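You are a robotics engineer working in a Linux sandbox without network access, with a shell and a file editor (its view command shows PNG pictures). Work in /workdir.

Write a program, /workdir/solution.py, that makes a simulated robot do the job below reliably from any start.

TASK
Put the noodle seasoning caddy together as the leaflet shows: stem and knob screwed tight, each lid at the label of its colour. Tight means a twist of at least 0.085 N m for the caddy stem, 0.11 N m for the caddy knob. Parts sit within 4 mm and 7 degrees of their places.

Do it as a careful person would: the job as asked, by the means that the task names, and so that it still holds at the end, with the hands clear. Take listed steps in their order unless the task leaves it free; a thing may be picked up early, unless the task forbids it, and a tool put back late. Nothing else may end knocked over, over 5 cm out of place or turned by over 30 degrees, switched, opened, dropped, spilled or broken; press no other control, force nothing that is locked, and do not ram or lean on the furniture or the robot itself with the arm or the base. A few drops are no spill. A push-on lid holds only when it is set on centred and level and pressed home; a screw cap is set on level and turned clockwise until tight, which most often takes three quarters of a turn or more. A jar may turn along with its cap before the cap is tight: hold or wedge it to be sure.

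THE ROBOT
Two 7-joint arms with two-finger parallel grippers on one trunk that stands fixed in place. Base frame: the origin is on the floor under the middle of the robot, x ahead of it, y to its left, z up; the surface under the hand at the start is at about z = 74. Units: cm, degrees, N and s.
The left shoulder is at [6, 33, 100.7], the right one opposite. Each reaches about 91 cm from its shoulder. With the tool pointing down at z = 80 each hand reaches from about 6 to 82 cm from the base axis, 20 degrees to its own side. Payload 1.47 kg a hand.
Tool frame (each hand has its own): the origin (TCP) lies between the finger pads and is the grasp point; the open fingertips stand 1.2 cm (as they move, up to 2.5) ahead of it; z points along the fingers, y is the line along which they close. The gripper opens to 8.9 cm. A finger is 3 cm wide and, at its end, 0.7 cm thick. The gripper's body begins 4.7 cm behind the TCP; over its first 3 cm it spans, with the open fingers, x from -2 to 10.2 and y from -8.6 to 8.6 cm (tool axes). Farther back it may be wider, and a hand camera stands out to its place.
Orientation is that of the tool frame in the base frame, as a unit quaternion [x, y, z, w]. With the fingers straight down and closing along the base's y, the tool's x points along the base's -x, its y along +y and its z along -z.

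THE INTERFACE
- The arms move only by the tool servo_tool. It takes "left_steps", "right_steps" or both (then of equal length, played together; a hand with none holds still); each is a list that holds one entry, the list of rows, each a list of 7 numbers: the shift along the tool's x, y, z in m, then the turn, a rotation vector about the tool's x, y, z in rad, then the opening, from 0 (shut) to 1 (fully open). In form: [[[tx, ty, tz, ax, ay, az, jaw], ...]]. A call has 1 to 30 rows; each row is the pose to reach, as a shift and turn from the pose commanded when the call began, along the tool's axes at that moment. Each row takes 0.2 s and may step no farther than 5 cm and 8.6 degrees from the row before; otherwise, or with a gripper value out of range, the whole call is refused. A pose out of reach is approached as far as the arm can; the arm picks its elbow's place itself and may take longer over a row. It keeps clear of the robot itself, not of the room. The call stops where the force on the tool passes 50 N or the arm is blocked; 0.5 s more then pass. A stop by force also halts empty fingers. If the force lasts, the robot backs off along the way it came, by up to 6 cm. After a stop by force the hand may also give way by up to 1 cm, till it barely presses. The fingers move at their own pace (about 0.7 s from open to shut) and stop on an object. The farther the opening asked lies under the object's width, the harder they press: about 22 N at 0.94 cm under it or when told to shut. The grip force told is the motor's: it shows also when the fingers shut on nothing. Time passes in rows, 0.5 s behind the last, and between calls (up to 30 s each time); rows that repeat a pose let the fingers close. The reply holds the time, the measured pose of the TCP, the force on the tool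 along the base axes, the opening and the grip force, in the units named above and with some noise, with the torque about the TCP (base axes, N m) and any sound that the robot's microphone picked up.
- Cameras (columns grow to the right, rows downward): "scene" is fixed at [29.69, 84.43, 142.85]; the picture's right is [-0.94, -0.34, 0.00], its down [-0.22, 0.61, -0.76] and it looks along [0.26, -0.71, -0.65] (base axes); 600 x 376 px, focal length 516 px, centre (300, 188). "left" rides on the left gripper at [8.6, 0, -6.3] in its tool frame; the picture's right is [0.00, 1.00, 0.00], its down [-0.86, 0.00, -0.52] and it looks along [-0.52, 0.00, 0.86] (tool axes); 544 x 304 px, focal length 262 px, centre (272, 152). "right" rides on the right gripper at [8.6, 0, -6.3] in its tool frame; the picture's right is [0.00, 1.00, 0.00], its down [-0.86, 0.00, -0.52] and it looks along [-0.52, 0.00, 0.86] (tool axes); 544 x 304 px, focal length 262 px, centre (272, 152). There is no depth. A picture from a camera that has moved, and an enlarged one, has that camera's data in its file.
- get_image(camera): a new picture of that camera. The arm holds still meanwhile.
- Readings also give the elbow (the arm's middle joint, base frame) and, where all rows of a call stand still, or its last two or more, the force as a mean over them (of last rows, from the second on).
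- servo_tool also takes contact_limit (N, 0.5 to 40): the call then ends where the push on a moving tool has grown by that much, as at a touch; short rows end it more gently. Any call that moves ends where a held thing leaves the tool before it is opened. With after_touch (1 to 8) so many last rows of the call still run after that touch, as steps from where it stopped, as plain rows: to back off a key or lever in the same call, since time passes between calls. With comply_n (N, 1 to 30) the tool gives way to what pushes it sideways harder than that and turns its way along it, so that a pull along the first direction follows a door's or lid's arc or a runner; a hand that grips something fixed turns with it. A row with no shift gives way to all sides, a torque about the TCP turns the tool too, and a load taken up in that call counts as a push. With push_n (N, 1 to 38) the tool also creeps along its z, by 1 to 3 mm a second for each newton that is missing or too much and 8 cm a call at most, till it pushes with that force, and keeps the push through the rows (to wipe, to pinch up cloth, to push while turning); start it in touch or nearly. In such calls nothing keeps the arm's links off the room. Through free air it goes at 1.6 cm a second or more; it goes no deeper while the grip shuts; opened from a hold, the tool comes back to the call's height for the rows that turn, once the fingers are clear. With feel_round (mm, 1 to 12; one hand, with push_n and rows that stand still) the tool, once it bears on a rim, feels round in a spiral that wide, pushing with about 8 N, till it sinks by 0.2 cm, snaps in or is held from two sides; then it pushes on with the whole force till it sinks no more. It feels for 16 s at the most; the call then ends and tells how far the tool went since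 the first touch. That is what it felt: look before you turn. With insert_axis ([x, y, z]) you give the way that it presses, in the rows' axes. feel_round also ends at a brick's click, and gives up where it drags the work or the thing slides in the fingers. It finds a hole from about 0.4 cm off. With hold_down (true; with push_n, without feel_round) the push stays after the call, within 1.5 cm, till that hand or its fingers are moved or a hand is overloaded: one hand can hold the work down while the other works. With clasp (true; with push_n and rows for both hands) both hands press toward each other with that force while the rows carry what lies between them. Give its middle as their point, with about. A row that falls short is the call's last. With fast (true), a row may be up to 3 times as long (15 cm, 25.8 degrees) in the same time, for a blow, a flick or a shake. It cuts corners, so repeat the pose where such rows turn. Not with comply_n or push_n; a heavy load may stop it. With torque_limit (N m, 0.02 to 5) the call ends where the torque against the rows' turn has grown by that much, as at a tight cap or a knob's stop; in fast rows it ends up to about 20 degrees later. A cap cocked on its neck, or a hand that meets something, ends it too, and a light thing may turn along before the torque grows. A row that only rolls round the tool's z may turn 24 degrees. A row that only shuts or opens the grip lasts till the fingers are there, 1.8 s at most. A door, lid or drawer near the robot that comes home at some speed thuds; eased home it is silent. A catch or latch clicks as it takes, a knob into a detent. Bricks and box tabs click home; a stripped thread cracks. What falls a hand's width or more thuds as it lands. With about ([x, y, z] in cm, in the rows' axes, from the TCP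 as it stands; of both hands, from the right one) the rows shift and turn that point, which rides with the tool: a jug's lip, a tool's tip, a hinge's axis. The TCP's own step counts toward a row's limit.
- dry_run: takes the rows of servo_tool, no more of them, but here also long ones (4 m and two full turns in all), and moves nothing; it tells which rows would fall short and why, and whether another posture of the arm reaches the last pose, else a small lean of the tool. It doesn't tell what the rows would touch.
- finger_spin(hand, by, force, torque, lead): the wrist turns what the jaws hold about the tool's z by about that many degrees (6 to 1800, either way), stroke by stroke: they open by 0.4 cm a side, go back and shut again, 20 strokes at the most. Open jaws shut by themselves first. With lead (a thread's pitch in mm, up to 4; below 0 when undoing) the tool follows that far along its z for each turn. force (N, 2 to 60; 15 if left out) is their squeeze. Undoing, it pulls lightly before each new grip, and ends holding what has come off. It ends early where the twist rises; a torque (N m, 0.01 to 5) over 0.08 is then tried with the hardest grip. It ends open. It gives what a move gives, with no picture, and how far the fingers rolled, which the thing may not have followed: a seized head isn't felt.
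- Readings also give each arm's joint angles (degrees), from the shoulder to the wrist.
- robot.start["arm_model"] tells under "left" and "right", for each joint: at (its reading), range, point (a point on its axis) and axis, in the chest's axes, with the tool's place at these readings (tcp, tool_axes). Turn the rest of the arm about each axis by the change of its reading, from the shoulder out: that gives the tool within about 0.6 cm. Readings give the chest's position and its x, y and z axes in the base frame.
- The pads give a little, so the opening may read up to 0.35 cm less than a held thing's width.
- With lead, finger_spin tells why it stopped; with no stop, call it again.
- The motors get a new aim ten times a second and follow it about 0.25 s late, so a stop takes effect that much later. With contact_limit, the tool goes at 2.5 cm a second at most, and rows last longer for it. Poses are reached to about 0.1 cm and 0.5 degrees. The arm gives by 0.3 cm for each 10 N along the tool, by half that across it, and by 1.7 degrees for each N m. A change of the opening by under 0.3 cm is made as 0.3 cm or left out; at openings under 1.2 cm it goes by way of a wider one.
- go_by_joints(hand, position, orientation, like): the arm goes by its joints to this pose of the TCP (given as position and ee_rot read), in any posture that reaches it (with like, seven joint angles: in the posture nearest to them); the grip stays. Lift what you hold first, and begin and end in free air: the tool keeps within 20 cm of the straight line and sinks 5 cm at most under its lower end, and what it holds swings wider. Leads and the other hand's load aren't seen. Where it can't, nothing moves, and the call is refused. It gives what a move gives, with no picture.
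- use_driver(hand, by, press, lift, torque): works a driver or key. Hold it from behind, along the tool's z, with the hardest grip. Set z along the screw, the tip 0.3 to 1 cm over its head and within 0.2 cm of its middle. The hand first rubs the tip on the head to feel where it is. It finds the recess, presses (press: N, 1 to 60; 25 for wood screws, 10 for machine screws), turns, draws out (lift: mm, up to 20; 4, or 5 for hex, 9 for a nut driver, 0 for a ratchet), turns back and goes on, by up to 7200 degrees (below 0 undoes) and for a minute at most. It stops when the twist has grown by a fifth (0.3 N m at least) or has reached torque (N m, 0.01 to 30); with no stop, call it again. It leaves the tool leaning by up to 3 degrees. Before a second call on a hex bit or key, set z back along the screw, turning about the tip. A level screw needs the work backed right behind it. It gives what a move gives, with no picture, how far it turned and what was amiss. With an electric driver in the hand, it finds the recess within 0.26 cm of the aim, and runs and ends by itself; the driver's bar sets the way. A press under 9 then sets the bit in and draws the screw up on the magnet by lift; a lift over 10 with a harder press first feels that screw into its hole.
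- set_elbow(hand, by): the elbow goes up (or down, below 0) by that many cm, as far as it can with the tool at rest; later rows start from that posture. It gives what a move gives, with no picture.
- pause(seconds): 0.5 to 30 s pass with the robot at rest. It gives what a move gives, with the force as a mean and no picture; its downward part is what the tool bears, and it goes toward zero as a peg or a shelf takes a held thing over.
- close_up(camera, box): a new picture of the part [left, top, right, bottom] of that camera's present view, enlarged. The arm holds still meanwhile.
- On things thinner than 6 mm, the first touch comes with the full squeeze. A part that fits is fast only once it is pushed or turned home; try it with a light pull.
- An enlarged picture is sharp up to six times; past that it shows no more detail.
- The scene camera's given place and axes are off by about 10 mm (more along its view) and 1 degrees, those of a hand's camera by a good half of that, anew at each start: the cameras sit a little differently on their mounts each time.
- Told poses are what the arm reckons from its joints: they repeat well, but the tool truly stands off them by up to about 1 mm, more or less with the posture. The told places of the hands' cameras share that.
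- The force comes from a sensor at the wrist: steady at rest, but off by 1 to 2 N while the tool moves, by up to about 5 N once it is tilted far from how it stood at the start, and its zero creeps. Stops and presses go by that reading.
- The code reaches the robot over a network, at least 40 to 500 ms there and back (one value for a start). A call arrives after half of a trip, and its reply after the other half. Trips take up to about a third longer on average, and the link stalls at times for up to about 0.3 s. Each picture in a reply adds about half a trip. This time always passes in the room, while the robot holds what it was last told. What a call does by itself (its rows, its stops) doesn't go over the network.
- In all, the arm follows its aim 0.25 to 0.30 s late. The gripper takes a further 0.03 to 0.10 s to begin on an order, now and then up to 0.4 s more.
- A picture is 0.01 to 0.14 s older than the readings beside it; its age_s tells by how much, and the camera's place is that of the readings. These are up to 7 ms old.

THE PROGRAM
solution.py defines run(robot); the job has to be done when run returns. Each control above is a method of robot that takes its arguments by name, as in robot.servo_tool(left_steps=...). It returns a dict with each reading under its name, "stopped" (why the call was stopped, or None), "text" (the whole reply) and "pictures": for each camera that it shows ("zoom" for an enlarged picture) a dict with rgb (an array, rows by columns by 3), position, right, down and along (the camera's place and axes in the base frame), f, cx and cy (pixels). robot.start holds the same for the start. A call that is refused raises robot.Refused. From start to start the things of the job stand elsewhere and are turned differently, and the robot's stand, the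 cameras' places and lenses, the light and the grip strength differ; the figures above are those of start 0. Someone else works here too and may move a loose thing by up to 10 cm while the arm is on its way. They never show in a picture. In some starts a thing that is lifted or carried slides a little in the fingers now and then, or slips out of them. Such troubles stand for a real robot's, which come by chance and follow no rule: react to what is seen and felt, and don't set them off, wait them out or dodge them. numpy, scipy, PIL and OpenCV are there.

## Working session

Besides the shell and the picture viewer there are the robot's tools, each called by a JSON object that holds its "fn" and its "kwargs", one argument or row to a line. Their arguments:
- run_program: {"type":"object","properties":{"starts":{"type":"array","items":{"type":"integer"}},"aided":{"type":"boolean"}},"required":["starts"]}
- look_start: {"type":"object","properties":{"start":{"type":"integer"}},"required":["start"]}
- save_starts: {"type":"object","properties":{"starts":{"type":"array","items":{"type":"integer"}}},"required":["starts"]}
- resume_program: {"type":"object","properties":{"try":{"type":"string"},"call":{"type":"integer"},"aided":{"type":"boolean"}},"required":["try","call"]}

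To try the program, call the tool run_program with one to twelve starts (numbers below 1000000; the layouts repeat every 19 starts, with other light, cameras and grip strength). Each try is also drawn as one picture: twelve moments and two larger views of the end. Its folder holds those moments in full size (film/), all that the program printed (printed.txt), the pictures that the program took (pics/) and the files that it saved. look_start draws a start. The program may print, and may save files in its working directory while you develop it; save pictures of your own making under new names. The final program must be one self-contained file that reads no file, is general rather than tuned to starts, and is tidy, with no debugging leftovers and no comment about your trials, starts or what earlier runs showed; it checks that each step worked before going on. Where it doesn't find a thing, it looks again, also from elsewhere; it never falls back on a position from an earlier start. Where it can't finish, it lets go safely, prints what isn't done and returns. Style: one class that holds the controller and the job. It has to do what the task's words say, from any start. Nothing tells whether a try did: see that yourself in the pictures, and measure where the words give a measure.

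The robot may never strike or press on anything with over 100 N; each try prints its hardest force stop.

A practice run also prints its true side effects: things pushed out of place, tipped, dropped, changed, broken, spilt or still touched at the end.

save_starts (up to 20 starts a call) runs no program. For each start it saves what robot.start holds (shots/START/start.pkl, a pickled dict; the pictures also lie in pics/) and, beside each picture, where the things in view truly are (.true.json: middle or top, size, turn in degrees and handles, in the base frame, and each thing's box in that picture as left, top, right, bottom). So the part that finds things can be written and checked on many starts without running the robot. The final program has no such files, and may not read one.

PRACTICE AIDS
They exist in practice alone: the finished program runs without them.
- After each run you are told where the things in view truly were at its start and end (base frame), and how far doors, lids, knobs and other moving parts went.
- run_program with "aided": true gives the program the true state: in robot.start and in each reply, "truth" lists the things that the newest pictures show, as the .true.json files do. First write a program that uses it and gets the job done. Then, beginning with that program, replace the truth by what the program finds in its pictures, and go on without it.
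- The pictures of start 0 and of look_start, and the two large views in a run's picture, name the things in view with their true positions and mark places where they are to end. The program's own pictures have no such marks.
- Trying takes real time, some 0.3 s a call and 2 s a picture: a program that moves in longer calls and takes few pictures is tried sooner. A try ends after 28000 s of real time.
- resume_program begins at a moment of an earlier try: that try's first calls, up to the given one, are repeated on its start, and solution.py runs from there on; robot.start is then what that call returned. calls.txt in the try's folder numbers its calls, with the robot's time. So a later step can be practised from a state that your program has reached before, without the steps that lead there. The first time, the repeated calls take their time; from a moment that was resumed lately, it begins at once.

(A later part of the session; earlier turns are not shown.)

```bash
cd /workdir && cat src/4_find.py src/5_hand.py
```

```text
# ---------------------------------------------------------------- finding things on the table

PLAINEST = ("tray", "leaflet", "block", *PAINTS, "pot", "knob", "spoon", "stem")
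CELL, CORNER, CELLS = 0.3, np.array([15.0, -48.0]), (280, 420)
LABEL_SPOTS = lattice((-3, -1, 1, 3), (-0.6, 0.6), [0])


def spots(radii, heights, middle=(0, 0, 0)):
    return np.vstack([circle(radius, z, int(4 + 3 * radius)) for radius in radii for z in heights]) + middle


def border(half_x, half_y, z):
    along = np.linspace(-1, 1, 7)
    return np.vstack([lattice(half_x * along, (-half_y, half_y), [z]), lattice((-half_x, half_x), half_y * along, [z])])


# For each kind: the turns to try, and points round its foot with a colour that speaks for or against it.
PROBES = {
    "tray": (range(0, 180, 3), [
        ("wood", 0.6, np.vstack([spots([1], [0], ring) for ring in RINGS] + [lattice([-8.2, 0, 8.2], [-6, 6], [1.6])])),
        ("paint", 0.5, np.vstack([label + LABEL_SPOTS for label in LABELS])),
        ("wood", -0.3, border(9.6, 10.4, 1.6))]),
    "block": (range(0, 180, 4), [
        ("wood", 1.0, np.vstack([border(8.4, 2.4, z) for z in (1, 7.5)])),
        ("wood", -0.5, border(10, 4, 7.5))]),
    "leaflet": (range(-45, 46, 2), [
        ("ink", 0.5, carry(LEAFLET_FACE, lattice((2, 4, 6, 8, 9.6), (-19, -16.6, -14, -11.6), [0]))),
        ("ink", 0.5, carry(LEAFLET_FACE, lattice((4.5, 16.5), (-17, -14, -7, -4, 4, 7, 14, 17), [0]))),
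        ("ink", -1.0, carry(LEAFLET_FACE, lattice((0.3, 12.5), np.linspace(-20, 20, 9), [0]))),
        ("ink", -0.5, carry(LEAFLET_FACE, lattice((2, 8, 9.6), (-9, -1.5, 1.5, 9, 11.5, 19.5), [0])))]),
    "pot": ([0], [("glass", 1.0, spots((1, 2.3), (1, 3.5, 6.3))), ("glass", -0.5, spots([5], [3.5]))]),
    "stem": ([0], [("contrast", 1.0, spots([0.3], range(1, 12, 2))), ("contrast", -0.7, spots([2.5], (3, 9)))]),
    "lying stem": (range(0, 360, 4), [
        ("contrast", 0.8, np.vstack([lattice(range(-11, 1), [0], [1.2]), lattice([-0.2], (-1, 1), [1.4])])),
        ("contrast", -0.8, np.vstack([lattice(range(-11, 1, 2), (-2.4, 2.4), [1]), lattice((-15, 2.5), [0], [1])]))]),
    "knob": ([0], [("wood", 1.0, spots((0.7, 1.5), [2.2])), ("wood", -0.7, spots([2.8], [2.2]))]),
    "spoon": (range(0, 360, 6), [
        ("wood", 0.8, spots([0.7], [1.4], (-0.8, 0, 0))),
        ("wood", -0.5, spots([2.4], [1.4], (-0.8, 0, 0))),
        ("contrast", 0.5, np.array([(x, 0, 0.9 if x < 4 else 0.3) for x in (1.5, 2.3, 3.1, 3.9, 4.7, 5.5, 6, 6.4)])),
        ("contrast", -0.3, lattice((3, 4.5), (-1.2, 1.2), [0.9]))]),
    **{paint: ([0], [(paint, 1.0, spots((1.5, 2.3), [1.6])), (paint, -0.7, spots([3.8], [1.6]))]) for paint in PAINTS},
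}


def caddy_probes(seats):
    """Probes for a tray whose labels are known, and which these parts may partly hide."""
    lids = [seat for seat in seats if seat.kind in PAINTS]
    return range(0, 360, 3), [
        ("wood", 0.3, lattice([-8.2, 0, 8.2], [-6, 0, 6], [TRAY_TOP])), PROBES["tray"][1][-1],
        *((lid.kind, 0.2, label + LABEL_SPOTS) for lid, label in zip(lids, LABELS)),
        *((lid.kind, 0.2, carry(lid.place, spots([2], [LID_HEIGHT]))) for lid in lids if lid.filled)]


def colour_map(view, colour):
    """The likeness of a whole picture. Bare metal is told by its contrast with what lies round it."""
    if colour not in view.maps:
        if colour == "contrast":
            grey = view.rgb.mean(axis=2)
            wide, narrow = (np.ones((2 * int(view.f / share) + 1,) * 2, np.uint8) for share in (24, 200))
            ground = cv2.morphologyEx(cv2.medianBlur(grey, 5), cv2.MORPH_CLOSE, wide)
            darker = 1 - cv2.morphologyEx(grey, cv2.MORPH_OPEN, narrow) / (ground + 0.01)
            view.maps[colour] = ramp(darker, 0.07, 0.25) * likeness("metal", view.rgb)
        elif colour == "paint":
            view.maps[colour] = np.max([colour_map(view, paint) for paint in PAINTS], axis=0)
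        else:
            view.maps[colour] = likeness(colour, view.rgb)
    return view.maps[colour]


def plan_view(view, image, height):
    """What a picture shows of the level plane at that height over the table, cell by cell."""
    grid = np.array([[0, CELL, CORNER[0]], [CELL, 0, CORNER[1]], [0, 0, TABLE + height], [0, 0, 1]])
    lens = np.array([[view.f, 0, view.centre[0]], [0, view.f, view.centre[1]], [0, 0, 1]])
    return cv2.warpPerspective(image.astype(np.float32), lens @ np.linalg.inv(view.pose)[:3] @ grid, CELLS[::-1],
                               flags=cv2.INTER_LINEAR | cv2.WARP_INVERSE_MAP)


def candidates(views, yaws, probes, explained=(), doubt=0):
    """The scores and places (x, y, yaw) that suit the probes best, leaving out the explained solids.

    doubt is taken off the scores, cell by cell.
    """
    free = [cover(view, [*view.blockers, *explained], view.f / 130) == 0 for view in views]
    planes, pad = {}, 90
    for colour, _, points in probes:
        for height in set(points[:, 2].round(1)):
            seen = sum(plan_view(view, mask, height) for view, mask in zip(views, free))
            shown = sum(plan_view(view, mask * colour_map(view, colour), height) for view, mask in zip(views, free))
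            planes[colour, height] = np.pad(shown / (seen + 0.7), pad)
    best, turn = np.full(CELLS, -1, np.float32), np.zeros(CELLS)
    for yaw in yaws:
        score = np.zeros(CELLS, np.float32)
        for colour, weight, points in probes:
            starts = pad + np.round(carry(frame(turn=yaw * UP), points)[:, :2] / CELL).astype(int)
            score += weight / len(points) * sum(planes[colour, height][row:, column:][:CELLS[0], :CELLS[1]]
                                                for (row, column), height in zip(starts, points[:, 2].round(1)))
        turn[score > best] = yaw
        best = np.maximum(best, score)
    best -= doubt
    found = []
    for _ in range(4):
        row, column = np.unravel_index(best.argmax(), CELLS)
        found.append((best[row, column], (*CORNER + CELL * np.array([row, column]), turn[row, column])))
        cv2.circle(best, (int(column), int(row)), 6, -1, -1)
    return found


def outside(places):
    """How far each cell lies outside the area that these places span."""
    away = np.ones(CELLS, np.uint8)
    cv2.fillConvexPoly(away, cv2.convexHull(((np.array(places)[:, :2] - CORNER) / CELL)[:, ::-1].astype(np.int32)), 0)
    return CELL * cv2.distanceTransform(away, cv2.DIST_L2, 5)


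def unlikely(things):
    """For each cell, how unlikely a small part is there: far from all these things, or inside a big one."""
    corners = {id(thing): np.vstack(solids_of(thing.kind, thing.pose)) for thing in things}
    inside = [outside(corners[id(thing)]) < 1.2 for thing in things if thing.kind in ("leaflet", "block")]
    return 0.6 * ramp(outside(np.vstack(list(corners.values()))), 8, 30) + sum(inside)


def thing_at(kind, pose, moved=False):
    """checked: it is known for sure how the thing stands or lies. moved: the robot has set it down there."""
    return SimpleNamespace(kind=kind, pose=pose, checked=False, moved=moved)


def hiders_of(thing, things):
    return [solid for other in things if other is not thing for solid in solids_of(other.kind, other.pose)]


def middle_of(thing):
    corners = np.vstack(solids_of(thing.kind, thing.pose))
    return (corners.min(axis=0) + corners.max(axis=0)) / 2


def pieces_of(thing):
    """The middles of a thing's pieces."""
    return np.array([solid.mean(axis=0) for solid in solids_of(thing.kind, thing.pose)])


def bulk_of(kind):
    """The colour and the corners of a thing's biggest piece."""
    return max(SHAPES[kind].solids, key=lambda piece: np.ptp(piece[1], axis=0).prod())


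def heart_of(thing):
    return carry(thing.pose, bulk_of(thing.kind)[1].mean(axis=0))


def seems_gone(view, thing, things):
    """Whether a view shows a good part of the thing's place, but hardly any of its colour there."""
    colour, solid = bulk_of(thing.kind)
    corners = carry(thing.pose, solid)
    if colour in ("metal", "paper") or not in_picture(view, project(view, corners)).all():
        return False
    whole = cover(view, [corners]) > 0
    shown = whole & (cover(view, view.blockers + hiders_of(thing, things), 3) < corners[:, 2].mean())
    return shown.sum() > 0.6 * whole.sum() and colour_map(view, colour)[shown].mean() < (0.1 if colour == "glass" else 0.25)


def sliding(thing, shift):
    """How a thing may have moved on the table. The turn of a round part that stands doesn't show."""
    turn = {"tray": 5, "block": 4, "leaflet": 2}.get(thing.kind, 10 * (stance_of(thing) == "lying"))
    return on_table(shift, turn * shift)


def find_all(views, kinds, known, refuted, exact, upset):
    """Finds one thing for each of the kinds, the plainest first, so that each explains its part of the views.

    refuted holds earlier finds that a close look didn't bear out. exact: the cameras have been measured.
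    upset: parts may have fallen over.
    """
    found = []
    for kind in sorted(kinds, key=PLAINEST.index):
        explained = hiders_of(None, known + found)
        doubt = unlikely(known + found) if kind in ("knob", "stem", "spoon") else 0
        doubt += sum(0.3 * (outside([thing.pose[:3, 3]]) < 3) for thing in refuted if thing.kind == kind)
        sought = [(kind, STANCES.get(kind, ["standing"])[0])] + [("lying stem", "lying")] * (upset and kind == "stem")
        guesses = [(score, thing_at(kind, resting_pose(kind, stance, *place))) for name, stance in sought
                   for score, place in candidates(views, *PROBES[name], explained, doubt)]
        least = max(0.2, 0.65 * max(score for score, _ in guesses))
        fits = [(score, fit(views, kind, guess.pose, sliding(guess, 0.4), explained))
                for score, guess in guesses if score > least]
        score, best = max(fits, key=lambda pair: pair[0] * (pair[1].support + 0.1), default=(0, None))
        if best and (best.support > 0.3 or not exact or upset and kind in STANCES):
            found.append(thing_at(kind, best.pose))
    return found


def height_of(kind, pose):
    """How far the lowest point of a part's biggest piece is above the table."""
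    return carry(pose, bulk_of(kind)[1])[:, 2].min() - TABLE


def is_propped(thing):
    """Whether a spoon lies on something. On the bare table it lies level on its head, or with its bowl down."""
    return thing.kind == "spoon" and not (-0.04 < thing.pose[2, 2] < 0.24 and thing.pose[2, 3] < TABLE + 1.9)


def rested(kind, pose):
    """A round part's pose kept out of the table, and with its x on top if it lies."""
    pose, axis = pose.copy(), pose[:3, 2]
    if stance_of(thing_at(kind, pose)) == "lying":
        pose[:3, 1] = unit(np.cross(axis, UP))
        pose[:3, 0] = np.cross(pose[:3, 1], axis)
    return shifted(pose, max(-height_of(kind, pose), 0) * UP)


def best_fit(fits):
    return max(fits, key=lambda match: match.support)


def identify(views, thing, hiders):
    """Finds how a part rests by trying all its stances round its rough place. It may be propped up by something.

    A pot looks much the same from both ends, so it is taken to be the way round that it was thought to be.
    """
    kind, fits = thing.kind, []
    for stance in STANCES[kind]:
        for yaw in range(0, 360, 15 if kind == "spoon" else 30) if stance == "lying" else [0]:
            guess = thing_at(kind, resting_pose(kind, stance, yaw=yaw))
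            guess.pose = shifted(guess.pose, (heart_of(thing) - heart_of(guess)) * (1, 1, 0))
            fits.append(fit(views, kind, guess.pose, sliding(guess, 0.45 if kind == "spoon" else 0.9), hiders))
    flat = thing_at(kind, best_fit(fits).pose)
    result = fit(views, kind, flat.pose, sliding(flat, 0.15), hiders)
    if kind == "spoon":
        tilting = np.vstack([sliding(flat, 0.25), [0, 0, 0.06, 0, 0, 0], [0, 0, 0, *3 * flat.pose[:3, 1]]])
        starts = [result.pose @ frame(turn=(0, -tilt, 0)) for tilt in (0, 8, 15, 22, 29)]
        propped = best_fit(fit(views, kind, shifted(start, -height_of(kind, start) * UP), tilting, hiders) for start in starts)
        propped = fit(views, kind, propped.pose, tilting / 2, hiders)
        if abs(propped.pose[2, 2] - result.pose[2, 2]) > 0.08 or propped.support > result.support + 0.1:
            result = propped
    free = fit(views, kind, fit(views, kind, result.pose, anyhow(0.5, 6), hiders).pose, anyhow(0.2, 3), hiders)
    if free.support > result.support + 0.15:
        result = free
    if kind == "pot" and result.pose[:3, 2] @ thing.pose[:3, 2] < 0:
        result.pose = result.pose @ turned_over(kind)
    result.pose = rested(kind, result.pose)
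    return result


def fit_held(views, kind, pose, tool):
    """Finds how a part sits in the fingers. It may have slid down or swivelled, if that suits the views better."""
    axes, lever = tool[:3, :3].T, pose[:3, 3] - carry(tool, (0, 0, 1.5))
    slides, turns = np.hstack([axes * [[0.2], [0.08], [0.2]], 0 * axes]), axes * [[0.6], [2.5], [0.6]]
    swivels = np.hstack([np.cross(np.radians(turns), lever), turns])
    usual = np.vstack([np.r_[0.2 * pose[:3, 2], 0, 0, 0], slides[1], swivels]) if kind == "spoon" else slides
    result = fit(views, kind, pose, usual)
    for rough, lead in ((usual, 0.02), (3 * np.array([slides[0], slides[2], swivels[1]]), 0.15)):
        starts = [fit(views, kind, shifted(pose, -depth * UP), rough).pose for depth in (0, 0.5, 1.0, 1.5, 2.0)]
        other = max((fit(views, kind, start, usual) for start in starts), key=lambda match: match.proof)
        if other.proof > result.proof + lead:
            result = other
    return result


def label_colours(views, tray):
    """The paint of the label beside each ring."""
    votes = np.zeros((len(LABELS), len(PAINTS)))
    for view in views:
        for index, label in enumerate(LABELS):
            pixels = project(view, carry(tray, label + lattice(np.linspace(-3, 3, 15), (-0.5, 0, 0.5), [0])))
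            if in_picture(view, pixels).all():
                columns, rows = pixels.round().astype(int).T
                votes[index] += [colour_map(view, paint)[rows, columns].mean() for paint in PAINTS]
    return [PAINTS[index] for index in linear_sum_assignment(votes, maximize=True)[1]]


def camera_mount(views, things, others):
    """How a hand's camera really sits, from views of the same things from many sides; None if they disagree."""
    mount = np.eye(4)
    for shift in (1.0, 0.3):
        matches = []
        for view in views:
            view.pose = view.told @ mount
            for index, thing in enumerate(things):
                hiders = hiders_of(thing, others)
                rough = fit([view], thing.kind, thing.pose, on_table(shift, 2 * (thing.kind == "tray")), hiders)
                fine = fit([view], thing.kind, rough.pose, anyhow(0.3, 1), hiders)
                matches += [(index, *match) for match in fine.matches if fine.support > 0.5]

        def misses(values):
            mount, moves = frame(values[:3], values[3:6]), values[7:].reshape(-1, 3)
            poses = [shifted(thing.pose, (x, y, values[6])) @ frame(turn=turn * UP)
                     for thing, (x, y, turn) in zip(things, moves)]
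            return np.concatenate([values[:6], values[6:7] * 30, moves.ravel() * 0.3] + [
                dot(project(view, carry(poses[index], points), view.told @ mount) - seen, normals)[:, 0]
                for index, view, points, normals, seen in matches])

        result = least_squares(misses, np.zeros(7 + 3 * len(things)), loss="cauchy", f_scale=0.5)
        mount = frame(result.x[:3], result.x[3:6])
    agreed = len({id(match[1]) for match in matches}) >= max(len(views) - 1, 5) and np.percentile(abs(result.fun), 90) < 1.2
    return mount if agreed else None


# ---------------------------------------------------------------- the hand and the room it needs

HANDS = ("left", "right")
SHOULDER = {"left": np.array([6, 33, 100.7]), "right": np.array([6, -33, 100.7])}
UPPER_ARM, FOREARM, ELBOW_KINK, WRIST_BEHIND, WRIST_ASIDE = 29.7, 35.2, 12.6, 24.7, 7.6
OTHER, MIRROR = {"left": "right", "right": "left"}, {"left": 1, "right": -1}
LENS = frame((8.6, 0, -6.3), (0, -31.2, 0)) @ frame(turn=90 * UP)
OPEN, HIGH = 8.9, 106.0
PARKS = {"left": tool_pose((28, 56, 110), 45), "right": tool_pose((28, -34, 110), 0)}
SURVEY = {"left": ((44, 22), (72, 22), (72, 48), (44, 48)), "right": ((44, -20), (72, -20), (72, 2), (44, 2))}
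# Views for measuring a camera: its roll and distance, and how far and which way the tool leans.
CALIBRATION = ((0, 32, 22, 0), (85, 35, 20, 90), (145, 32, 0, 0), (60, 40, 0, 0), (-30, 40, 0, 0), (-85, 32, 20, -90),
               (-145, 35, 0, 0))
PARKED_ARMS = {"left": ((0, 20), (17, 20), (42, 49), (42, 84), (0, 84)), "right": ((0, -22), (41, -27), (41, -64), (0, -64))}


def fingertip(opening):
    """How far the fingertips stand ahead of the TCP: they swing on links as they close."""
    return np.sqrt(5.5 ** 2 - (opening / 2 - 0.9) ** 2) - 2.95


def finger_solids(opening):
    pad, tip = opening / 2, fingertip(opening)
    knee_y, knee_z = (np.interp(opening, (0, 3.3, 6.2, OPEN), ends)
                      for ends in ((5.2, 6.7, 7.9, 8.7), (-3.7, -4.4, -5.5, -6.8)))
    link = [(pad + 1.4, tip - 4.2), (knee_y, knee_z), (pad + 0.3, tip - 6.5), (5.2, knee_z - 2.6)]
    finger = [lattice((-1.65, 1.65), (pad, pad + 0.7), (tip - 4.05, tip)),
              lattice((-1.1, 1.1), (pad + 0.7, pad + 1.45), (tip - 4.2, tip - 0.9)),
              lattice((-1.45, 1.45), (pad, pad + 1.6), (-4.7, tip - 3.8)),
              np.array([(x, y, z) for x in (-0.8, 0.8) for y, z in link])]
    return finger + [solid * (1, -1, 1) for solid in finger]


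def skin(corners, spacing):
    """Points all over the faces of a solid with eight corners, which come in a lattice's order."""
    block = np.reshape(corners, (2, 2, 2, 3))
    counts = [2 + int(np.linalg.norm(np.diff(block, axis=axis), axis=-1).max() / spacing) for axis in range(3)]
    shares = [np.linspace((1, 0), (0, 1), count) for count in counts]
    outer = np.ones(counts, bool)
    outer[1:-1, 1:-1, 1:-1] = False
    return np.einsum("ai,bj,ck,ijkx->abcx", *shares, block)[outer]


BODY = np.vstack([
    skin([(x, y, z) for x0, x1 in ((-3.8, -2.1), (3.8, 2.8)) for y in (-5.2, 5.2)
          for x, z in ((x0, -15.5), (x1, -4.7))], 1.3),
    skin(lattice((-5.8, -3.3), (-1.75, 1.75), (-12.1, -8.1)), 1.2),
    skin([(x, y, z) for y in (-1.6, 1.6) for x, z in ((7.4, -7.9), (9.7, -6.3), (9.1, -9.9), (11.3, -8.6))], 1.2),
    np.linspace((3.7, 0, -11.5), (8, 0, -8.6), 6),
    *(circle(5, z, 16) for z in range(-30, -15, 2))])


@cache
def finger_points(*openings):
    """Points on the fingers at these openings, densest at their tips."""
    solids = [solid for opening in openings for solid in finger_solids(opening)]
    tips = [lattice(np.linspace(-1.65, 1.65, 12), side * (opening / 2 + np.array([0, 0.35, 0.7])), [fingertip(opening)])
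            for opening in openings for side in (-1, 1)]
    return np.vstack([skin(solid, 1.1) for solid in solids] + tips)


def spare_reach(hand, poses):
    """How much farther the arm could stretch with the tool at these poses."""
    along = poses[..., :3, 2]
    line = poses[..., :3, 3] - WRIST_BEHIND * along - SHOULDER[hand]
    aside = np.linalg.norm(np.cross(line, along), axis=-1) - WRIST_ASIDE
    return UPPER_ARM + FOREARM - np.hypot(aside, dot(line, along)[..., 0])


def within_reach(hand, poses, spare=0.4):
    """The poses, drawn level toward the shoulder as far as that is needed to reach them."""
    poses = poses.copy()
    for _ in range(8):
        inward = unit((SHOULDER[hand] - poses[..., :3, 3] + WRIST_BEHIND * poses[..., :3, 2]) * (1, 1, 0))
        poses[..., :3, 3] += np.maximum(spare - spare_reach(hand, poses), 0)[..., None] * inward
    return poses


def station_poses(hand, stations):
    """The tool poses, kept within reach, for rows of x, y, z, yaw and lean."""
    return within_reach(hand, np.array([tool_pose(row[:3], row[3], row[4:]) for row in stations]))


def posture(hand, poses):
    """Roughly how the arm stands at these poses with its elbow up.

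    roll is the camera's direction, counted from straight away from the forearm: the joint ends near
    180. bend is the angle between forearm and tool, below 0 where the wrist would have to flip over.
    elbow is as far back as the elbow may swing if the tool rises from there. joints are the middles
    of balls that hold the wrist, whose housing bulges to the arm's outer side.
    """
    across, closing, along, tcp = (poses[..., :3, column] for column in range(4))
    heel = tcp - WRIST_BEHIND * along
    forearm = unit(heel - SHOULDER[hand])
    for _ in range(4):
        ahead = unit(forearm - dot(forearm, along) * along)
        wrist = heel - WRIST_ASIDE * ahead
        line = wrist - SHOULDER[hand]
        length = np.sqrt(dot(line, line))
        corner = np.arccos(((FOREARM ** 2 + length ** 2 - UPPER_ARM ** 2) / (2 * FOREARM * length)).clip(-1, 1))
        dip = corner + np.radians(ELBOW_KINK) - np.arcsin(line[..., 2:] / length)
        outward = unit(line * (1, 1, 0))
        forearm = outward * np.cos(dip) - UP * np.sin(dip)
    bend = np.degrees(np.arccos(dot(forearm, along).clip(-1, 1))) * np.sign(dot(ahead, outward) + 0.05)
    roll = np.degrees(np.arctan2(dot(ahead, closing), dot(ahead, across)))
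    bulge = 4 * MIRROR[hand] * np.cross(ahead, along)
    return SimpleNamespace(roll=roll[..., 0], bend=bend[..., 0], outward=outward, elbow=wrist - FOREARM * outward,
                           joints=np.stack([heel, wrist, wrist + bulge, wrist + bulge / 2 - 10 * forearm], axis=-2))


def viewpoint(target, yaw, lean, distance, off_axis=22.0):
    """The tool pose from which its camera sees the target that far off, above the fingers."""
    pose = tool_pose((0, 0, 0), yaw, lean)
    ray = np.array([-np.sin(np.radians(off_axis)), 0, np.cos(np.radians(off_axis))])
    return shifted(pose, target - carry(pose, LENS[:3, 3] + distance * ray))
```

```bash
cd /workdir && cat src/6_plan.py src/7_robot.py
```

```text
# ---------------------------------------------------------------- choosing grips

MARGINS = np.array([0.0, 0.1, 0.25, 0.5, 0.8, 1.2, 1.8])
FINE, FINE_CORNER, FINE_CELLS = 0.1, np.array([0.0, -65.0]), (1150, 1500)
SPINS = np.array([frame(turn=angle * UP) for angle in range(0, 360, 10)])
BALL = np.vstack([circle(7 * np.cos(dip), -7 * np.sin(dip), 12) for dip in (0, 0.5, 1.0, 1.4)])

HOVER, ELBOW_LIMIT = 9.0, -37.0
TWISTS = {"stem": 0.085, "knob": 0.11}
PUSHED = (*PAINTS, "spoon")
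# For each part: how far above its seat it can first touch, and how far above it counts as in.
ENTRIES = {"stem": (1.1, 0.85), "knob": (1.1, 1.15), "pot": (1.5, 0.5), "lid": (0.8, 0.3), "spoon": (SPOON_LENGTH, 0.6)}
# For each part that stands: its width, and the heights at which the fingertips may take it, best first.
STANDING_GRIPS = {"stem": (1.6, [8.6]), "knob": (3.6, [1.0]), "pot": (5.4, [3.4, 4.4, 5.3]),
                  **dict.fromkeys(PAINTS, (5.5, [0.6]))}

# For each part that has fallen: where the fingertips take it, along the table from its origin and above the table.
FALLEN_GRIPS = {("stem", "lying"): (-8.0, 0.2), ("knob", "lying"): (-2.2, 0.9), ("knob", "upturned"): (0, 0.4),
                ("pot", "lying"): (-4.6, 1.7), ("pot", "upturned"): (0, 3.6),
                **{(paint, "upturned"): (0, 0.2) for paint in PAINTS}}
QUARTER_TURN = {"upturned": "lying", "lying": "standing"}


def columns(thing):
    """Convex pieces that between them hold a thing."""
    if thing.kind == "leaflet":
        return [carry(thing.pose, lattice((0.53 * z - 0.8, 19.3), (-21, 21), [z])) for z in range(1, 28)]
    return solids_of(thing.kind, thing.pose) + [carry(thing.pose, loop) for _, loop in SHAPES[thing.kind].marks]


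def skyline(pieces):
    """For each margin, a map of the height under which a point comes that close to one of the pieces."""
    maps = np.full((len(MARGINS) - 1, *FINE_CELLS), TABLE + 0.1, np.float32)
    for piece in sorted(pieces, key=lambda piece: piece[:, 2].max()):
        hull = cv2.convexHull(np.round((piece[:, :2] - FINE_CORNER) / FINE)[:, ::-1].astype(np.int32))
        for heights, margin in zip(maps, MARGINS[1:]):
            cv2.fillConvexPoly(heights, hull, piece[:, 2].max() + margin)
            cv2.polylines(heights, [hull], True, piece[:, 2].max() + margin, int(2 * margin / FINE))
    return maps


def clearance(sky, points):
    """The widest margin that each set of points keeps. What is clear also has a clear way straight up."""
    cells = np.round((points[..., :2] - FINE_CORNER) / FINE).astype(int).clip(0, np.array(FINE_CELLS) - 1)
    return MARGINS[(sky[:, cells[..., 0], cells[..., 1]] < points[..., 2]).all(axis=-1).sum(axis=0)]


def carry_all(poses, points):
    return points @ poses[:, :3, :3].transpose(0, 2, 1) + poses[:, None, :3, 3]


def hand_clearance(hand, poses, fingers, sky, slack=0.0):
    """The margin that hand and wrist keep at each pose; none if the elbow swings out toward the wall."""
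    arm = posture(hand, poses)
    wrist = (arm.joints[:, :, None] + BALL).reshape(len(poses), -1, 3)
    points = np.hstack([carry_all(poses, fingers), carry_all(poses, BODY) - 0.5 * UP, wrist])
    return clearance(sky, points) * (arm.elbow[:, 1] > ELBOW_LIMIT - slack)


def sight(sky, poses, thing):
    """For each tool pose, the share of a thing's pieces to which the camera has a free line."""
    points, lenses = pieces_of(thing)[:, None], (poses @ LENS)[:, None, None, :3, 3]
    return (clearance(sky, points + np.linspace(0.05, 0.7, 30)[:, None] * (lenses - points)) > 0).mean(axis=1)


def merits(hand, poses, fingers, sky):
    """How good these tool poses are, by the room round the hand and the ease of the arm; 0 is unfit."""
    arm, spare = posture(hand, poses), spare_reach(hand, poses)
    near = dot(arm.joints[:, 1] - SHOULDER[hand], arm.outward)[:, 0] < 16
    able = (spare > 0.8) & (abs(arm.roll) < 158) & (arm.bend > 20) & ~near
    ease = (1 - 0.3 * ramp(abs(arm.roll), 110, 160) - 0.02 * abs(arm.roll) / 160
            - 0.2 * ramp(spare, 2.5, 0.8) - 0.3 * ramp(arm.bend, 40, 20))
    result = np.zeros(len(poses))
    if able.any():
        result[able] = ease[able] * np.sqrt(np.minimum(hand_clearance(hand, poses[able], fingers, sky), 1.2) / 1.2)
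    return result


def repeats(poses, earlier):
    """For each tool pose, how many of the earlier ones are much like it, as seen from above."""
    marks = np.array([(0, 0, 0), (8, 0, -8)])
    return sum(np.linalg.norm((carry_all(poses, marks) - carry(pose, marks))[..., :2], axis=-1).max(axis=1) < 3.5
               for pose in earlier)


def pinch(point, width, lean, turn=0, side=0):
    """The tool with the ends of its pads at a point, its fingers swung toward +x by lean."""
    pose = frame(turn=(side, 0, 0)) @ tool_pose((0, 0, 0), turn, (lean, 0))
    toward_lower_corner = np.clip(-pose[2, 0] / 0.38, -0.9, 0.9)
    return shifted(pose, point - carry(pose, (toward_lower_corner, 0, fingertip(width))))


def above_table(poses, fingers):
    """The tool poses, raised as far as is needed to keep the fingers off the table."""
    poses = poses.copy()
    poses[..., 2, 3] += np.maximum(TABLE + 0.2 - (poses[..., 2, :3] @ fingers.T).min(axis=-1) - poses[..., 2, 3], 0)
    return poses


def grip(pose, width, slack, worth, seats=False, short=0.0):
    """A way to hold a part. seats: it can be put in its place so, and is then let go that far short."""
    return SimpleNamespace(pose=pose, width=width, opening=width + slack, worth=worth - 0.15 * (slack <= 1),
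                           seats=seats, short=short, fingers=finger_points(width + slack, width))


def standing_grips(kind):
    width, heights = STANDING_GRIPS[kind]
    return [grip(pinch((height + 0.012 * abs(lean)) * UP, width, lean), width, slack,
                 1 - 0.008 * abs(lean) - 0.08 * rank, lean == 0 or kind not in TWISTS)
            for rank, height in enumerate(heights) for lean in (0, 8, -8, 16, -16, 26, -26) for slack in (2.2, 1.0)]


def fallen_grips(kind, stance):
    """With the hand leaning well over, a part can be given a quarter turn; other grips only move it."""
    width, (along, height) = STANDING_GRIPS[kind][0], FALLEN_GRIPS[kind, stance]
    leans = (50, 58, 64, 42, 34, 0, 18, -18) + (-50, -58, -64, -42, -34) * (stance == "upturned")
    rest = np.linalg.inv(resting_pose(kind, stance))
    return [grip(rest @ above_table(pinch(np.array([along, 0, TABLE + height]), width, lean, turn, side),
                                    finger_points(width)),
                 width, slack, 1 - 0.002 * abs(abs(lean) - 50) - 0.015 * abs(side))
            for lean in leans for turn in (0, 180) for side in (0, 12, -12) for slack in (2.2, 1.0)]


def cross_grip(along, height, width, slack, lean, turn, side, seats=False):
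    """A grip across a spoon's head or shank, worth the less the less far the pads reach past its axis."""
    pose = above_table(pinch(np.array([along, 0, TABLE + height]), width, lean, turn, side), finger_points(width + slack, width))
    pose = np.linalg.inv(resting_pose("spoon", "lying")) @ pose
    x, _, z = carry(np.linalg.inv(pose), np.outer(np.linspace(*(0.3, 1.7) if width > 1 else (-5, -1.1), 15), UP)).T
    purchase = np.max(fingertip(width) - z, where=abs(x) < 1.5, initial=0)
    skew = abs(wrap(2 * turn)) / 2
    worth = ramp(purchase, 0.2, 0.6) * (1 - 0.008 * abs(side) - 0.004 * abs(lean - 40 * seats) - 0.012 * skew)
    return grip(pose, width, slack, worth * (1 if width > 1 else 0.75), seats, 0.2 - carry(pose, finger_points(width))[:, 2].min())


def end_grip(aside, slack, turn, side):
    """A grip on the two ends of a spoon's head, with one finger just over the shank."""
    pose = frame((-0.56, 0, TABLE + 1.42), (side, 0, 0)) @ tool_pose((0, aside, fingertip(2.8)), turn + 90)
    worth = 0.7 - 0.004 * abs(side) - 0.15 * abs(aside) - 0.004 * abs(wrap(2 * turn))
    return grip(np.linalg.inv(resting_pose("spoon", "lying")) @ pose, 2.8, slack, worth)


def spoon_grips():
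    """With the hand leaning well over, a spoon can be turned upright. All manner of other grips can move it."""
    grips = [cross_grip(-1.2, 0, 2.5, slack, lean, 0, side, True)
             for lean in (40, 50, 32) for side in (0, 8, -8) for slack in (1.8, 0.9)]
    for index, spread in enumerate(np.random.default_rng(0).uniform(-1, 1, (700, 5))):
        along, height, lean, skew, side = spread * abs(spread) ** 0.3 * (1.15, 0.7, 45, 24, 38)
        slack, turn = (0.9, skew / 2.5) if index % 3 == 0 else (1.8, skew)
        grips += [cross_grip(along - 0.9, max(height, 0), 2.5, slack, lean, turn + 180 * (index % 2), side),
                  cross_grip(along + 3.5, 0, 0.3, slack, lean, turn + 180 * (index % 2), side),
                  end_grip(along, slack, turn / 2 + 180 * (index % 2), side)]
    return grips


@cache
def grips_for(kind, stance):
    """All ways to hold a part that rests so, best first."""
    if kind == "spoon":
        grips = spoon_grips()
    else:
        grips = standing_grips(kind) if stance == "standing" else fallen_grips(kind, stance)
    return sorted((way for way in grips if way.worth > 0.1), key=lambda way: -way.worth)


def sides(stance):
    """The turns about its axis under which a part offers the same grips."""
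    return SPINS[:1] if stance == "lying" else SPINS


def under(seat):
    """The seats that a seat rests on."""
    return [seat.base, *under(seat.base)] if seat and seat.base else []


def best_of(plans):
    return max(filter(None, plans), key=lambda plan: plan.worth, default=None)


# ---------------------------------------------------------------- the job

class CaddyBuilder:
    """The controller and the job. A step that goes wrong raises RuntimeError and is begun anew."""

    def __init__(self, robot):
        self.robot = robot
        self.readings = dict(robot.start)
        self.jaw = dict.fromkeys(HANDS, OPEN)
        self.mount = {hand: np.eye(4) for hand in HANDS}
        self.white = {hand: table_colour(robot.start["pictures"][hand]["rgb"]) for hand in HANDS}
        self.calibrated = False
        self.parked = set()
        self.tray = None
        self.loose = []
        self.seats = []
        self.beyond_parts = None
        self.load = None
        self.setbacks = 0
        self.refuted = []
        self.tried = {hand: [] for hand in HANDS}

    # ---- controls

    def call(self, control, **arguments):
        reply = getattr(self.robot, control)(**arguments)
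        self.readings.update(reply)
        load = self.load
        if load and ("left the tool" in (reply.get("stopped") or "")
                     or self.readings[load.hand + "_opening"] < load.way.width - 1.0):
            self.load = None
            raise RuntimeError(f"the {load.kind} has left the fingers")
        return reply

    def tool(self, hand):
        pose = frame(self.readings[hand + "_position"])
        pose[:3, :3] = Rotation.from_quat(self.readings[hand + "_ee_rot"]).as_matrix()
        return pose

    def servo(self, hand, poses, **limits):
        """Plays these poses as rows, and gives the reason if the call is stopped."""
        steps = np.linalg.inv(self.tool(hand)) @ np.array(poses)
        rows = np.column_stack([steps[:, :3, 3] / 100, Rotation.from_matrix(steps[:, :3, :3]).as_rotvec(),
                                np.full(len(steps), self.jaw[hand] / OPEN)])
        self.parked.discard(hand)
        return self.call("servo_tool", **{hand + "_steps": [rows.tolist()]}, **limits)["stopped"]

    def set_jaw(self, hand, opening):
        self.jaw[hand] = float(np.clip(opening, 0, OPEN))
        self.servo(hand, [self.tool(hand)] * 2)
        return self.readings[hand + "_opening"]

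    def stations(self, hand, goal):
        """The tool's pose and the goal as rows of x, y, z, yaw and lean, the yaw unwound for the wrist."""
        roll = MIRROR[hand] * self.readings[hand + "_joint angles"][6]
        rows = []
        for pose in (self.tool(hand), goal):
            yaw, lean = yaw_and_lean(pose)
            arm = posture(hand, pose)
            stays = not rows or abs(wrap(yaw - rows[0][3])) < 12
            unwound = bearing(arm.outward) + (roll if stays else arm.roll)
            rows.append([*pose[:3, 3], unwound + wrap(yaw - unwound), *lean])
        return np.array(rows)

    def follow(self, hand, start, end, stride=4.0, **limits):
        """Goes straight from one station to another, starting and ending gently."""
        step = end - start
        length = max(np.linalg.norm(step[:3]) / stride, (abs(step[3]) + np.linalg.norm(step[4:])) / 8)
        calls = int(length / 23) + 1
        share = np.linspace(0, 1, int(1.25 * length / calls) + 2)[1:]
        share -= 0.2 * np.sin(2 * np.pi * share) / (2 * np.pi)
        for index in range(calls):
            stopped = self.servo(hand, station_poses(hand, start + np.outer((index + share) / calls, step)), **limits)
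            if stopped:
                return stopped
        return None

    def move(self, hand, goal, stride=4.0):
        stopped = self.follow(hand, *self.stations(hand, goal), stride)
        if stopped:
            raise RuntimeError(f"the {hand} hand was {stopped}")

    def rise(self, hand, height, stride=4.0):
        self.move(hand, shifted(self.tool(hand), height * UP), stride)

    def settle(self, hand, goal, point=(0, 0, 0)):
        """Moves to a pose nearby, till a point that rides with the tool is exactly in its place."""
        for _ in range(3):
            self.move(hand, goal, 2.0)
            if np.linalg.norm(carry(self.tool(hand), point) - carry(goal, point)) < 0.05:
                return

    def feel_down(self, hand, depth, stride=0.2, force=4.0):
        """Lowers the tool that far at most. Tells whether it touched something."""
        goal = shifted(self.tool(hand), -depth * UP)
        return bool(self.follow(hand, *self.stations(hand, goal), stride, contact_limit=force))

    def press(self, hand, force):
        """Pushes straight down with that force, whichever way the tool leans."""
        if angle_between(self.tool(hand)[:3, 2], -UP) < 10:
            self.servo(hand, [self.tool(hand)] * 5, push_n=force)
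        else:
            self.feel_down(hand, 0.8, 0.06, force - 2)

    def wiggle_in(self, hand):
        """Feels round under a light push till what bears on an edge sinks in."""
        tool = self.tool(hand)
        self.servo(hand, [tool] * 5, push_n=8, feel_round=3, insert_axis=(-tool[2, :3]).tolist())

    def jump(self, hand, goal):
        """Goes by the joints, high over the table, and ends with the elbow up."""
        if self.tool(hand)[2, 3] < HIGH - 1:
            self.rise(hand, HIGH - self.tool(hand)[2, 3])
        arm = posture(hand, goal)
        like = [-MIRROR[hand] * bearing(arm.outward), 10, 0, 100, 0, 70, MIRROR[hand] * arm.roll]
        self.parked.discard(hand)
        stopped = self.call("go_by_joints", hand=hand, position=goal[:3, 3].tolist(), like=np.array(like).tolist(),
                            orientation=Rotation.from_matrix(goal[:3, :3]).as_quat().tolist())["stopped"]
        if stopped:
            raise RuntimeError(f"the {hand} hand was {stopped}")

    def park(self, hand):
        if hand not in self.parked:
            self.jump(hand, PARKS[hand])
            self.set_jaw(hand, 2.0)
            self.parked.add(hand)

    def raise_elbow(self, hand):
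        """An elbow that has drifted sideways could meet a wall, and cramps the wrist."""
        elbow = self.readings[hand + "_elbow"] - SHOULDER[hand]
        if abs(np.cross(posture(hand, self.tool(hand)).outward, elbow)[2]) > (3 if hand == "right" else 5):
            self.call("set_elbow", hand=hand, by=15)

    def route(self, hand, goal, fingers):
        """Stations that lead up as far as is needed to clear everything, across, and down to the goal.

        Where the straight way is barred at any height, they swing out over the middle of the table.
        The right hand gets more of them, so that its elbow is set before it has drifted far.
        """
        sky, (start, end) = self.room(hand, slack=2.0), self.stations(hand, goal)
        among_things = np.where(sky < 190, sky, TABLE)
        vias = [np.r_[(start + end)[:3] / 2, start[3:] + turned * (end - start)[3:]] for turned in (0.5, 0, 1)]
        for via in vias:
            via[:2] += 12 * unit((55, 5) - via[:2])
        for stops in ([start, end], *([start, via, end] for via in vias)):
            for level in np.arange(min(start[2], end[2]), 120, 1.5):
                raised = np.maximum(stops, np.where(np.arange(6) == 2, level, -np.inf))
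                poses = station_poses(hand, np.vstack(np.linspace(raised[:-1], raised[1:], 50)))
                room = hand_clearance(hand, poses, fingers, sky, slack=1.5)
                if self.load:
                    cargo = np.vstack(solids_of(self.load.kind, self.load.pose))
                    room = np.minimum(room, clearance(among_things, carry_all(poses, cargo) - 0.8 * UP))
                if room.min() == MARGINS[-1]:
                    legs = np.linspace(raised[:-1], raised[1:], 3 if hand == "right" else 1, endpoint=False, axis=1)
                    return [start, *legs.reshape(-1, 6), raised[-1], end]
        raise RuntimeError(f"the {hand} hand has no free way")

    def travel(self, hand, goal, opening=None):
        """Goes by a free route to the goal, and comes down to it with that opening."""
        self.park(OTHER[hand])
        self.tried[hand].append(goal)
        now = self.readings[hand + "_opening"]
        stops = self.route(hand, goal, finger_points(now, now if opening is None else opening))
        for start, end in zip(stops, stops[1:]):
            if end is stops[-1] and opening is not None and abs(opening - now) > 0.2:
                self.set_jaw(hand, opening)
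            if abs(end - start).max() > 0.05:
                gently = (start is stops[0] or end is stops[-1]) and min(start[2], end[2]) < 100
                stopped = self.follow(hand, start, end, 1.0 if gently else 4.0)
                if stopped:
                    raise RuntimeError(f"the {hand} hand was {stopped}")
                self.raise_elbow(hand)
        if angle_between(self.tool(hand)[:3, 0], goal[:3, 0]) > 3 or gap(self.tool(hand)[:, 3], goal[:, 3]) > 1:
            raise RuntimeError(f"the {hand} hand fell short")
        self.tried[hand].pop()

    def rate(self, hand, poses, fingers, sky):
        """The merits of tool poses, halved for each time that much the same has been tried before."""
        return merits(hand, poses, fingers, sky) * 0.5 ** repeats(poses, self.tried[hand])

    def look(self, hand, at=None, radius=None):
        """A picture from the hand's camera, enlarged round a point if one is given."""
        tool = self.tool(hand)
        blockers = [carry(tool, solid) for solid in finger_solids(self.readings[hand + "_opening"])]
        if at is None:
            picture = self.call("get_image", camera=hand)["pictures"][hand]
        else:
            wide = self.robot.start["pictures"][hand]
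            x, y, z = carry(np.linalg.inv(tool @ LENS @ self.mount[hand]), at)
            size = np.array(wide["rgb"].shape[1::-1])
            half = size / 2 * np.clip(2 * radius * wide["f"] / z / size[1], 1 / 6, 1)
            middle = np.clip(wide["f"] * np.array([x, y]) / z + (wide["cx"], wide["cy"]), half, size - half)
            box = np.r_[middle - half, middle + half].round().astype(int).tolist()
            picture = self.call("close_up", camera=hand, box=box)["pictures"]["zoom"]
        return make_view(picture, hand, self.white[hand], self.mount[hand], blockers)
```

```bash
cd /workdir && cat src/8_look.py
```

```text
    # ---- knowing where things are

    def things(self):
        """Everything on the table, the parts that are in their places included."""
        placed = [seat for seat in self.seats if seat.filled]
        return [self.tray] * bool(self.tray) + self.loose + placed

    def room(self, hand, *without, slack=0.0):
        """The skyline that a hand has to clear: the things, the parked hand, and a wall that may stand at the right."""
        things = self.things()
        wall = min([-33] + [thing.pose[1, 3] for thing in things]) - 12 - slack
        arm = np.array([(x, y, 200.0) for x, y in PARKED_ARMS[OTHER[hand]]])
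        fences = [lattice((0, 114), (-64, wall), [200]), arm - slack * np.array([1, MIRROR[hand], 0])]
        return skyline(fences + [piece for thing in things if not any(thing is other for other in without)
                                 for piece in columns(thing)])

    def place_tray(self, pose):
        self.tray.pose = pose
        for seat in self.seats:
            seat.pose = pose @ seat.place

    def sweep(self, shift):
        """Pictures of the whole table from above."""
        views = []
        for hand in ("right", "left"):
            self.park(OTHER[hand])
            for x, y in SURVEY[hand] + np.array(shift):
                yaw = bearing(np.array([x, y, 0]) - SHOULDER[hand])
                self.jump(hand, within_reach(hand, tool_pose((x, y, 110), yaw, 28 * heading(yaw)[:2]), 1.5))
                if self.jaw[hand] < OPEN:
                    self.set_jaw(hand, OPEN)
                views.append(self.look(hand))
        return views

    def find_tray(self, views):
        """Finds the tray, with the parts that it holds, where it was or else anywhere."""
        def fit_at(pose):
            hiders = [solid for seat in self.seats if seat.filled for solid in solids_of(seat.kind, pose @ seat.place)]
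            return fit(views, "tray", pose, on_table(0.4, 2), hiders)

        fits = [fit_at(self.tray.pose)] if self.seats else []
        if not fits or fits[0].support < 0.6:
            guesses = candidates(views, *caddy_probes(self.seats) if self.seats else PROBES["tray"])
            fits += [fit_at(resting_pose("tray", "standing", *place)) for score, place in guesses
                     if score > 0.85 * guesses[0][0] > 0]
        best = best_fit(fits) if fits else None
        if not best or best.support < (0.4 if self.calibrated else 0.15):
            return False
        self.tray = self.tray or thing_at("tray", best.pose)
        self.place_tray(best.pose)
        return True

    def review_seats(self, views):
        """Sees which pots have their lids and which lids their spoons: one may have dropped in or come out."""
        for seat in reversed(self.seats):
            covered = any(other.filled and other.base is seat for other in self.seats)
            if seat.kind in PUSHED and seat.base.filled and not covered:
                hiders = hiders_of(seat, [other for other in self.seats if other.filled])
                seat.filled = fit(views, seat.kind, seat.pose, on_table(0.15), hiders).support > 0.45
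                seat.done &= seat.filled

    def recognise(self, views):
        """Renews the list of things from these views, and gives the kinds that they don't show."""
        for view in views:
            view.pose = view.told @ self.mount[view.hand]
        if not self.find_tray(views):
            return ["tray"]
        self.review_seats(views)
        wanted = Counter(["leaflet", "block", *PARTS]) - Counter(seat.kind for seat in self.seats if seat.filled)
        sure, self.loose = [thing for thing in self.loose if thing.checked], []
        for thing in find_all(views, wanted.elements(), self.things(), self.refuted, self.calibrated, self.setbacks > 0):
            same = [old for old in sure if old.kind == thing.kind and gap(heart_of(old), heart_of(thing)) < 0.7]
            self.loose.append(same[0] if same else thing)
        return list((wanted - Counter(thing.kind for thing in self.loose)).elements())

    def survey(self):
        """Finds all things anew, looking from other places too if some are missing or have been mistaken."""
        views = []
        for index, shift in enumerate(((0, 0), (-7, -9), (-5, 9))):
            views += self.sweep(shift)
            if not self.calibrated and not {"tray", "leaflet"} & set(self.recognise(views)):
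                for hand in HANDS:
                    self.calibrate(hand)
                self.calibrated = True
            if self.calibrated and index >= min(len(self.refuted), 2) and not self.recognise(views):
                break
        if not self.calibrated:
            raise RuntimeError("the tray and the leaflet aren't both to be seen")
        if not self.seats:
            self.lay_out_seats(views)

    def calibrate(self, hand):
        """Measures how the hand's camera sits, on the tray or on the lids, whichever lies better for it."""
        marks = [thing for thing in self.things() if thing.kind in (PAINTS if hand == "right" else ["tray"])]
        target = min(marks or [self.tray], key=lambda thing: gap(thing.pose[:, 3], (46, -5)))
        middle, outward = target.pose[:3, 3] + 1.5 * UP, bearing(target.pose[:3, 3] - SHOULDER[hand])
        views, sky, yields = [], self.room(hand), np.arange(0, 30, 4)
        for roll, distance, lean, way in CALIBRATION:
            leans = lean * heading(outward + way)[:2] - np.outer(yields, heading(outward)[:2])
            poses = within_reach(hand, np.array([viewpoint(middle, outward + roll, lean, distance) for lean in leans]), 1.0)
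            worth = self.rate(hand, poses, finger_points(OPEN), sky) * 0.96 ** yields
            if worth.any():
                self.travel(hand, poses[worth.argmax()], OPEN)
                views.append(self.look(hand, middle, 10.5))
        marks = [thing for thing in marks + [target] * (not marks) if gap(thing.pose[:, 3], middle) < 14]
        mount = camera_mount(views, marks, self.things())
        if mount is None:
            raise RuntimeError(f"the {hand} camera's views don't agree")
        self.mount[hand] = mount

    def lay_out_seats(self, views):
        """The places of all parts, in the leaflet's order."""
        rings = list(zip(RINGS, label_colours(views, self.tray.pose)))
        places = [("stem", TRAY_TOP * UP), ("knob", (TRAY_TOP + STEM_SHOULDER) * UP)]
        places += [("pot", ring) for ring, _ in rings]
        places += [(paint, ring + (POT_HEIGHT - LID_PLUG) * UP) for ring, paint in rings]
        places += [("spoon", ring + (POT_HEIGHT - LID_PLUG + LID_HEIGHT) * UP) for ring, _ in rings]
        for kind, place in places:
            below = [seat for seat in self.seats if gap(seat.place[:, 3], place) < 1]
            self.seats.append(SimpleNamespace(kind=kind, place=frame(place), base=below[-1] if below else None,
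                                              filled=False, done=False, turned=0))
        self.place_tray(self.tray.pose)
        self.beyond_parts = outside([middle_of(thing) for thing in self.things()])
        for thing in self.loose:
            thing.checked = thing.kind != "spoon"

    def refit(self, thing, view, shift):
        """Corrects a thing's place from a close view, and tells whether the view shows it."""
        hiders, freedoms = hiders_of(thing, self.things()), sliding(thing, shift)
        if self.load:
            hiders += solids_of(self.load.kind, self.load_pose())
        if thing.kind in PAINTS:  # its size tells how far off it is better than its height does
            freedoms = np.vstack([freedoms, anyhow(0.12, 0)[2]])
        result = fit([view], thing.kind, thing.pose, freedoms, hiders)
        if result.support > 0.4:
            thing.pose = shifted(result.pose, (thing.pose[2, 3] - result.pose[2, 3]) * UP)
        return result.support > 0.4

    def inspect(self, thing):
        """Looks closely at a thing from the two sides from which it shows best."""
        middle, options = pieces_of(thing).mean(axis=0), {}
        for hand in HANDS:
            outward = heading(bearing(middle - SHOULDER[hand]))[:2]
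            poses = np.array([viewpoint(middle, yaw, lean * heading(yaw)[:2] + reach * outward, 27)
                              for yaw in range(0, 360, 30) for lean in (0, 18) for reach in (0, 15, 30)])
            worth = self.rate(hand, poses, finger_points(OPEN), self.room(hand))
            options[hand] = poses, worth * (0.02 + sight(self.room(hand, thing), poses, thing) ** 2)
        hand = max(HANDS, key=lambda hand: np.sort(options[hand][1])[-12:].mean() * (0.8 if hand in self.parked else 1))
        (poses, worth), views = options[hand], []
        lenses = (poses @ LENS)[:, :3, 3]
        for _ in range(2):
            best = worth.argmax()
            if not worth[best]:
                raise RuntimeError(f"the {thing.kind} is out of reach")
            self.travel(hand, poses[best], OPEN)
            views.append(self.look(hand, middle, 8.5 if thing.kind == "stem" else 6.5))
            worth *= 0.05 + ramp(np.linalg.norm(lenses - lenses[best], axis=1), 3, 16)
        result = identify(views, thing, hiders_of(thing, self.things()))
        if result.support < (0.42 if thing.kind == "pot" else 0.58):
            self.refuted.append(thing)
            raise RuntimeError(f"the {thing.kind} isn't where it seemed to be")
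        thing.pose = result.pose
        if thing.kind == "pot" and stance_of(thing) == "standing" and not self.feels_open(thing):
            thing.pose = thing.pose @ turned_over("pot")
        thing.checked = True

    def feels_open(self, pot):
        """Feels with the shut fingers whether a pot's upper end is its mouth."""
        tools = np.array([pot.pose @ spin @ pinch((POT_HEIGHT - 0.7) * UP, 0, lean) for lean in (0, 13, 26) for spin in SPINS])
        worth = {hand: self.rate(hand, tools, finger_points(0), self.room(hand, pot)) for hand in HANDS}
        hand = max(HANDS, key=lambda hand: worth[hand].max() * (0.8 if hand in self.parked else 1))
        if not worth[hand].any():
            return True
        self.travel(hand, shifted(tools[worth[hand].argmax()], 3 * UP), 0)
        touched = self.feel_down(hand, 3, 0.3)
        self.rise(hand, 4, 1.5)
        return not touched

    def load_pose(self):
        return self.tool(self.load.hand) @ self.load.pose

    def see_load(self):
        """Measures how the held part sits in the fingers, and tells whether it showed there."""
        load, tool, pose = self.load, self.tool(self.load.hand), self.load_pose()
        corners = np.vstack(solids_of(load.kind, pose))
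        views = [self.look(load.hand, middle_of(thing_at(load.kind, pose)), 1.2 + 0.5 * np.ptp(corners, axis=0).max())]
        if load.kind == "stem":
            views.append(self.look(load.hand, pose[:3, 3], 2.6))
        result = fit_held(views, load.kind, pose, tool)
        if result.support > 0.3:
            load.pose = np.linalg.inv(tool) @ result.pose
        return result.support > 0.3

    def see_tray(self, hand):
        """Follows the tray, which shifts as it is worked on and may have been moved."""
        view = self.look(hand)
        view.blockers += solids_of(self.load.kind, self.load_pose())
        if not self.find_tray([view]):
            raise RuntimeError("the tray isn't where it was")
```

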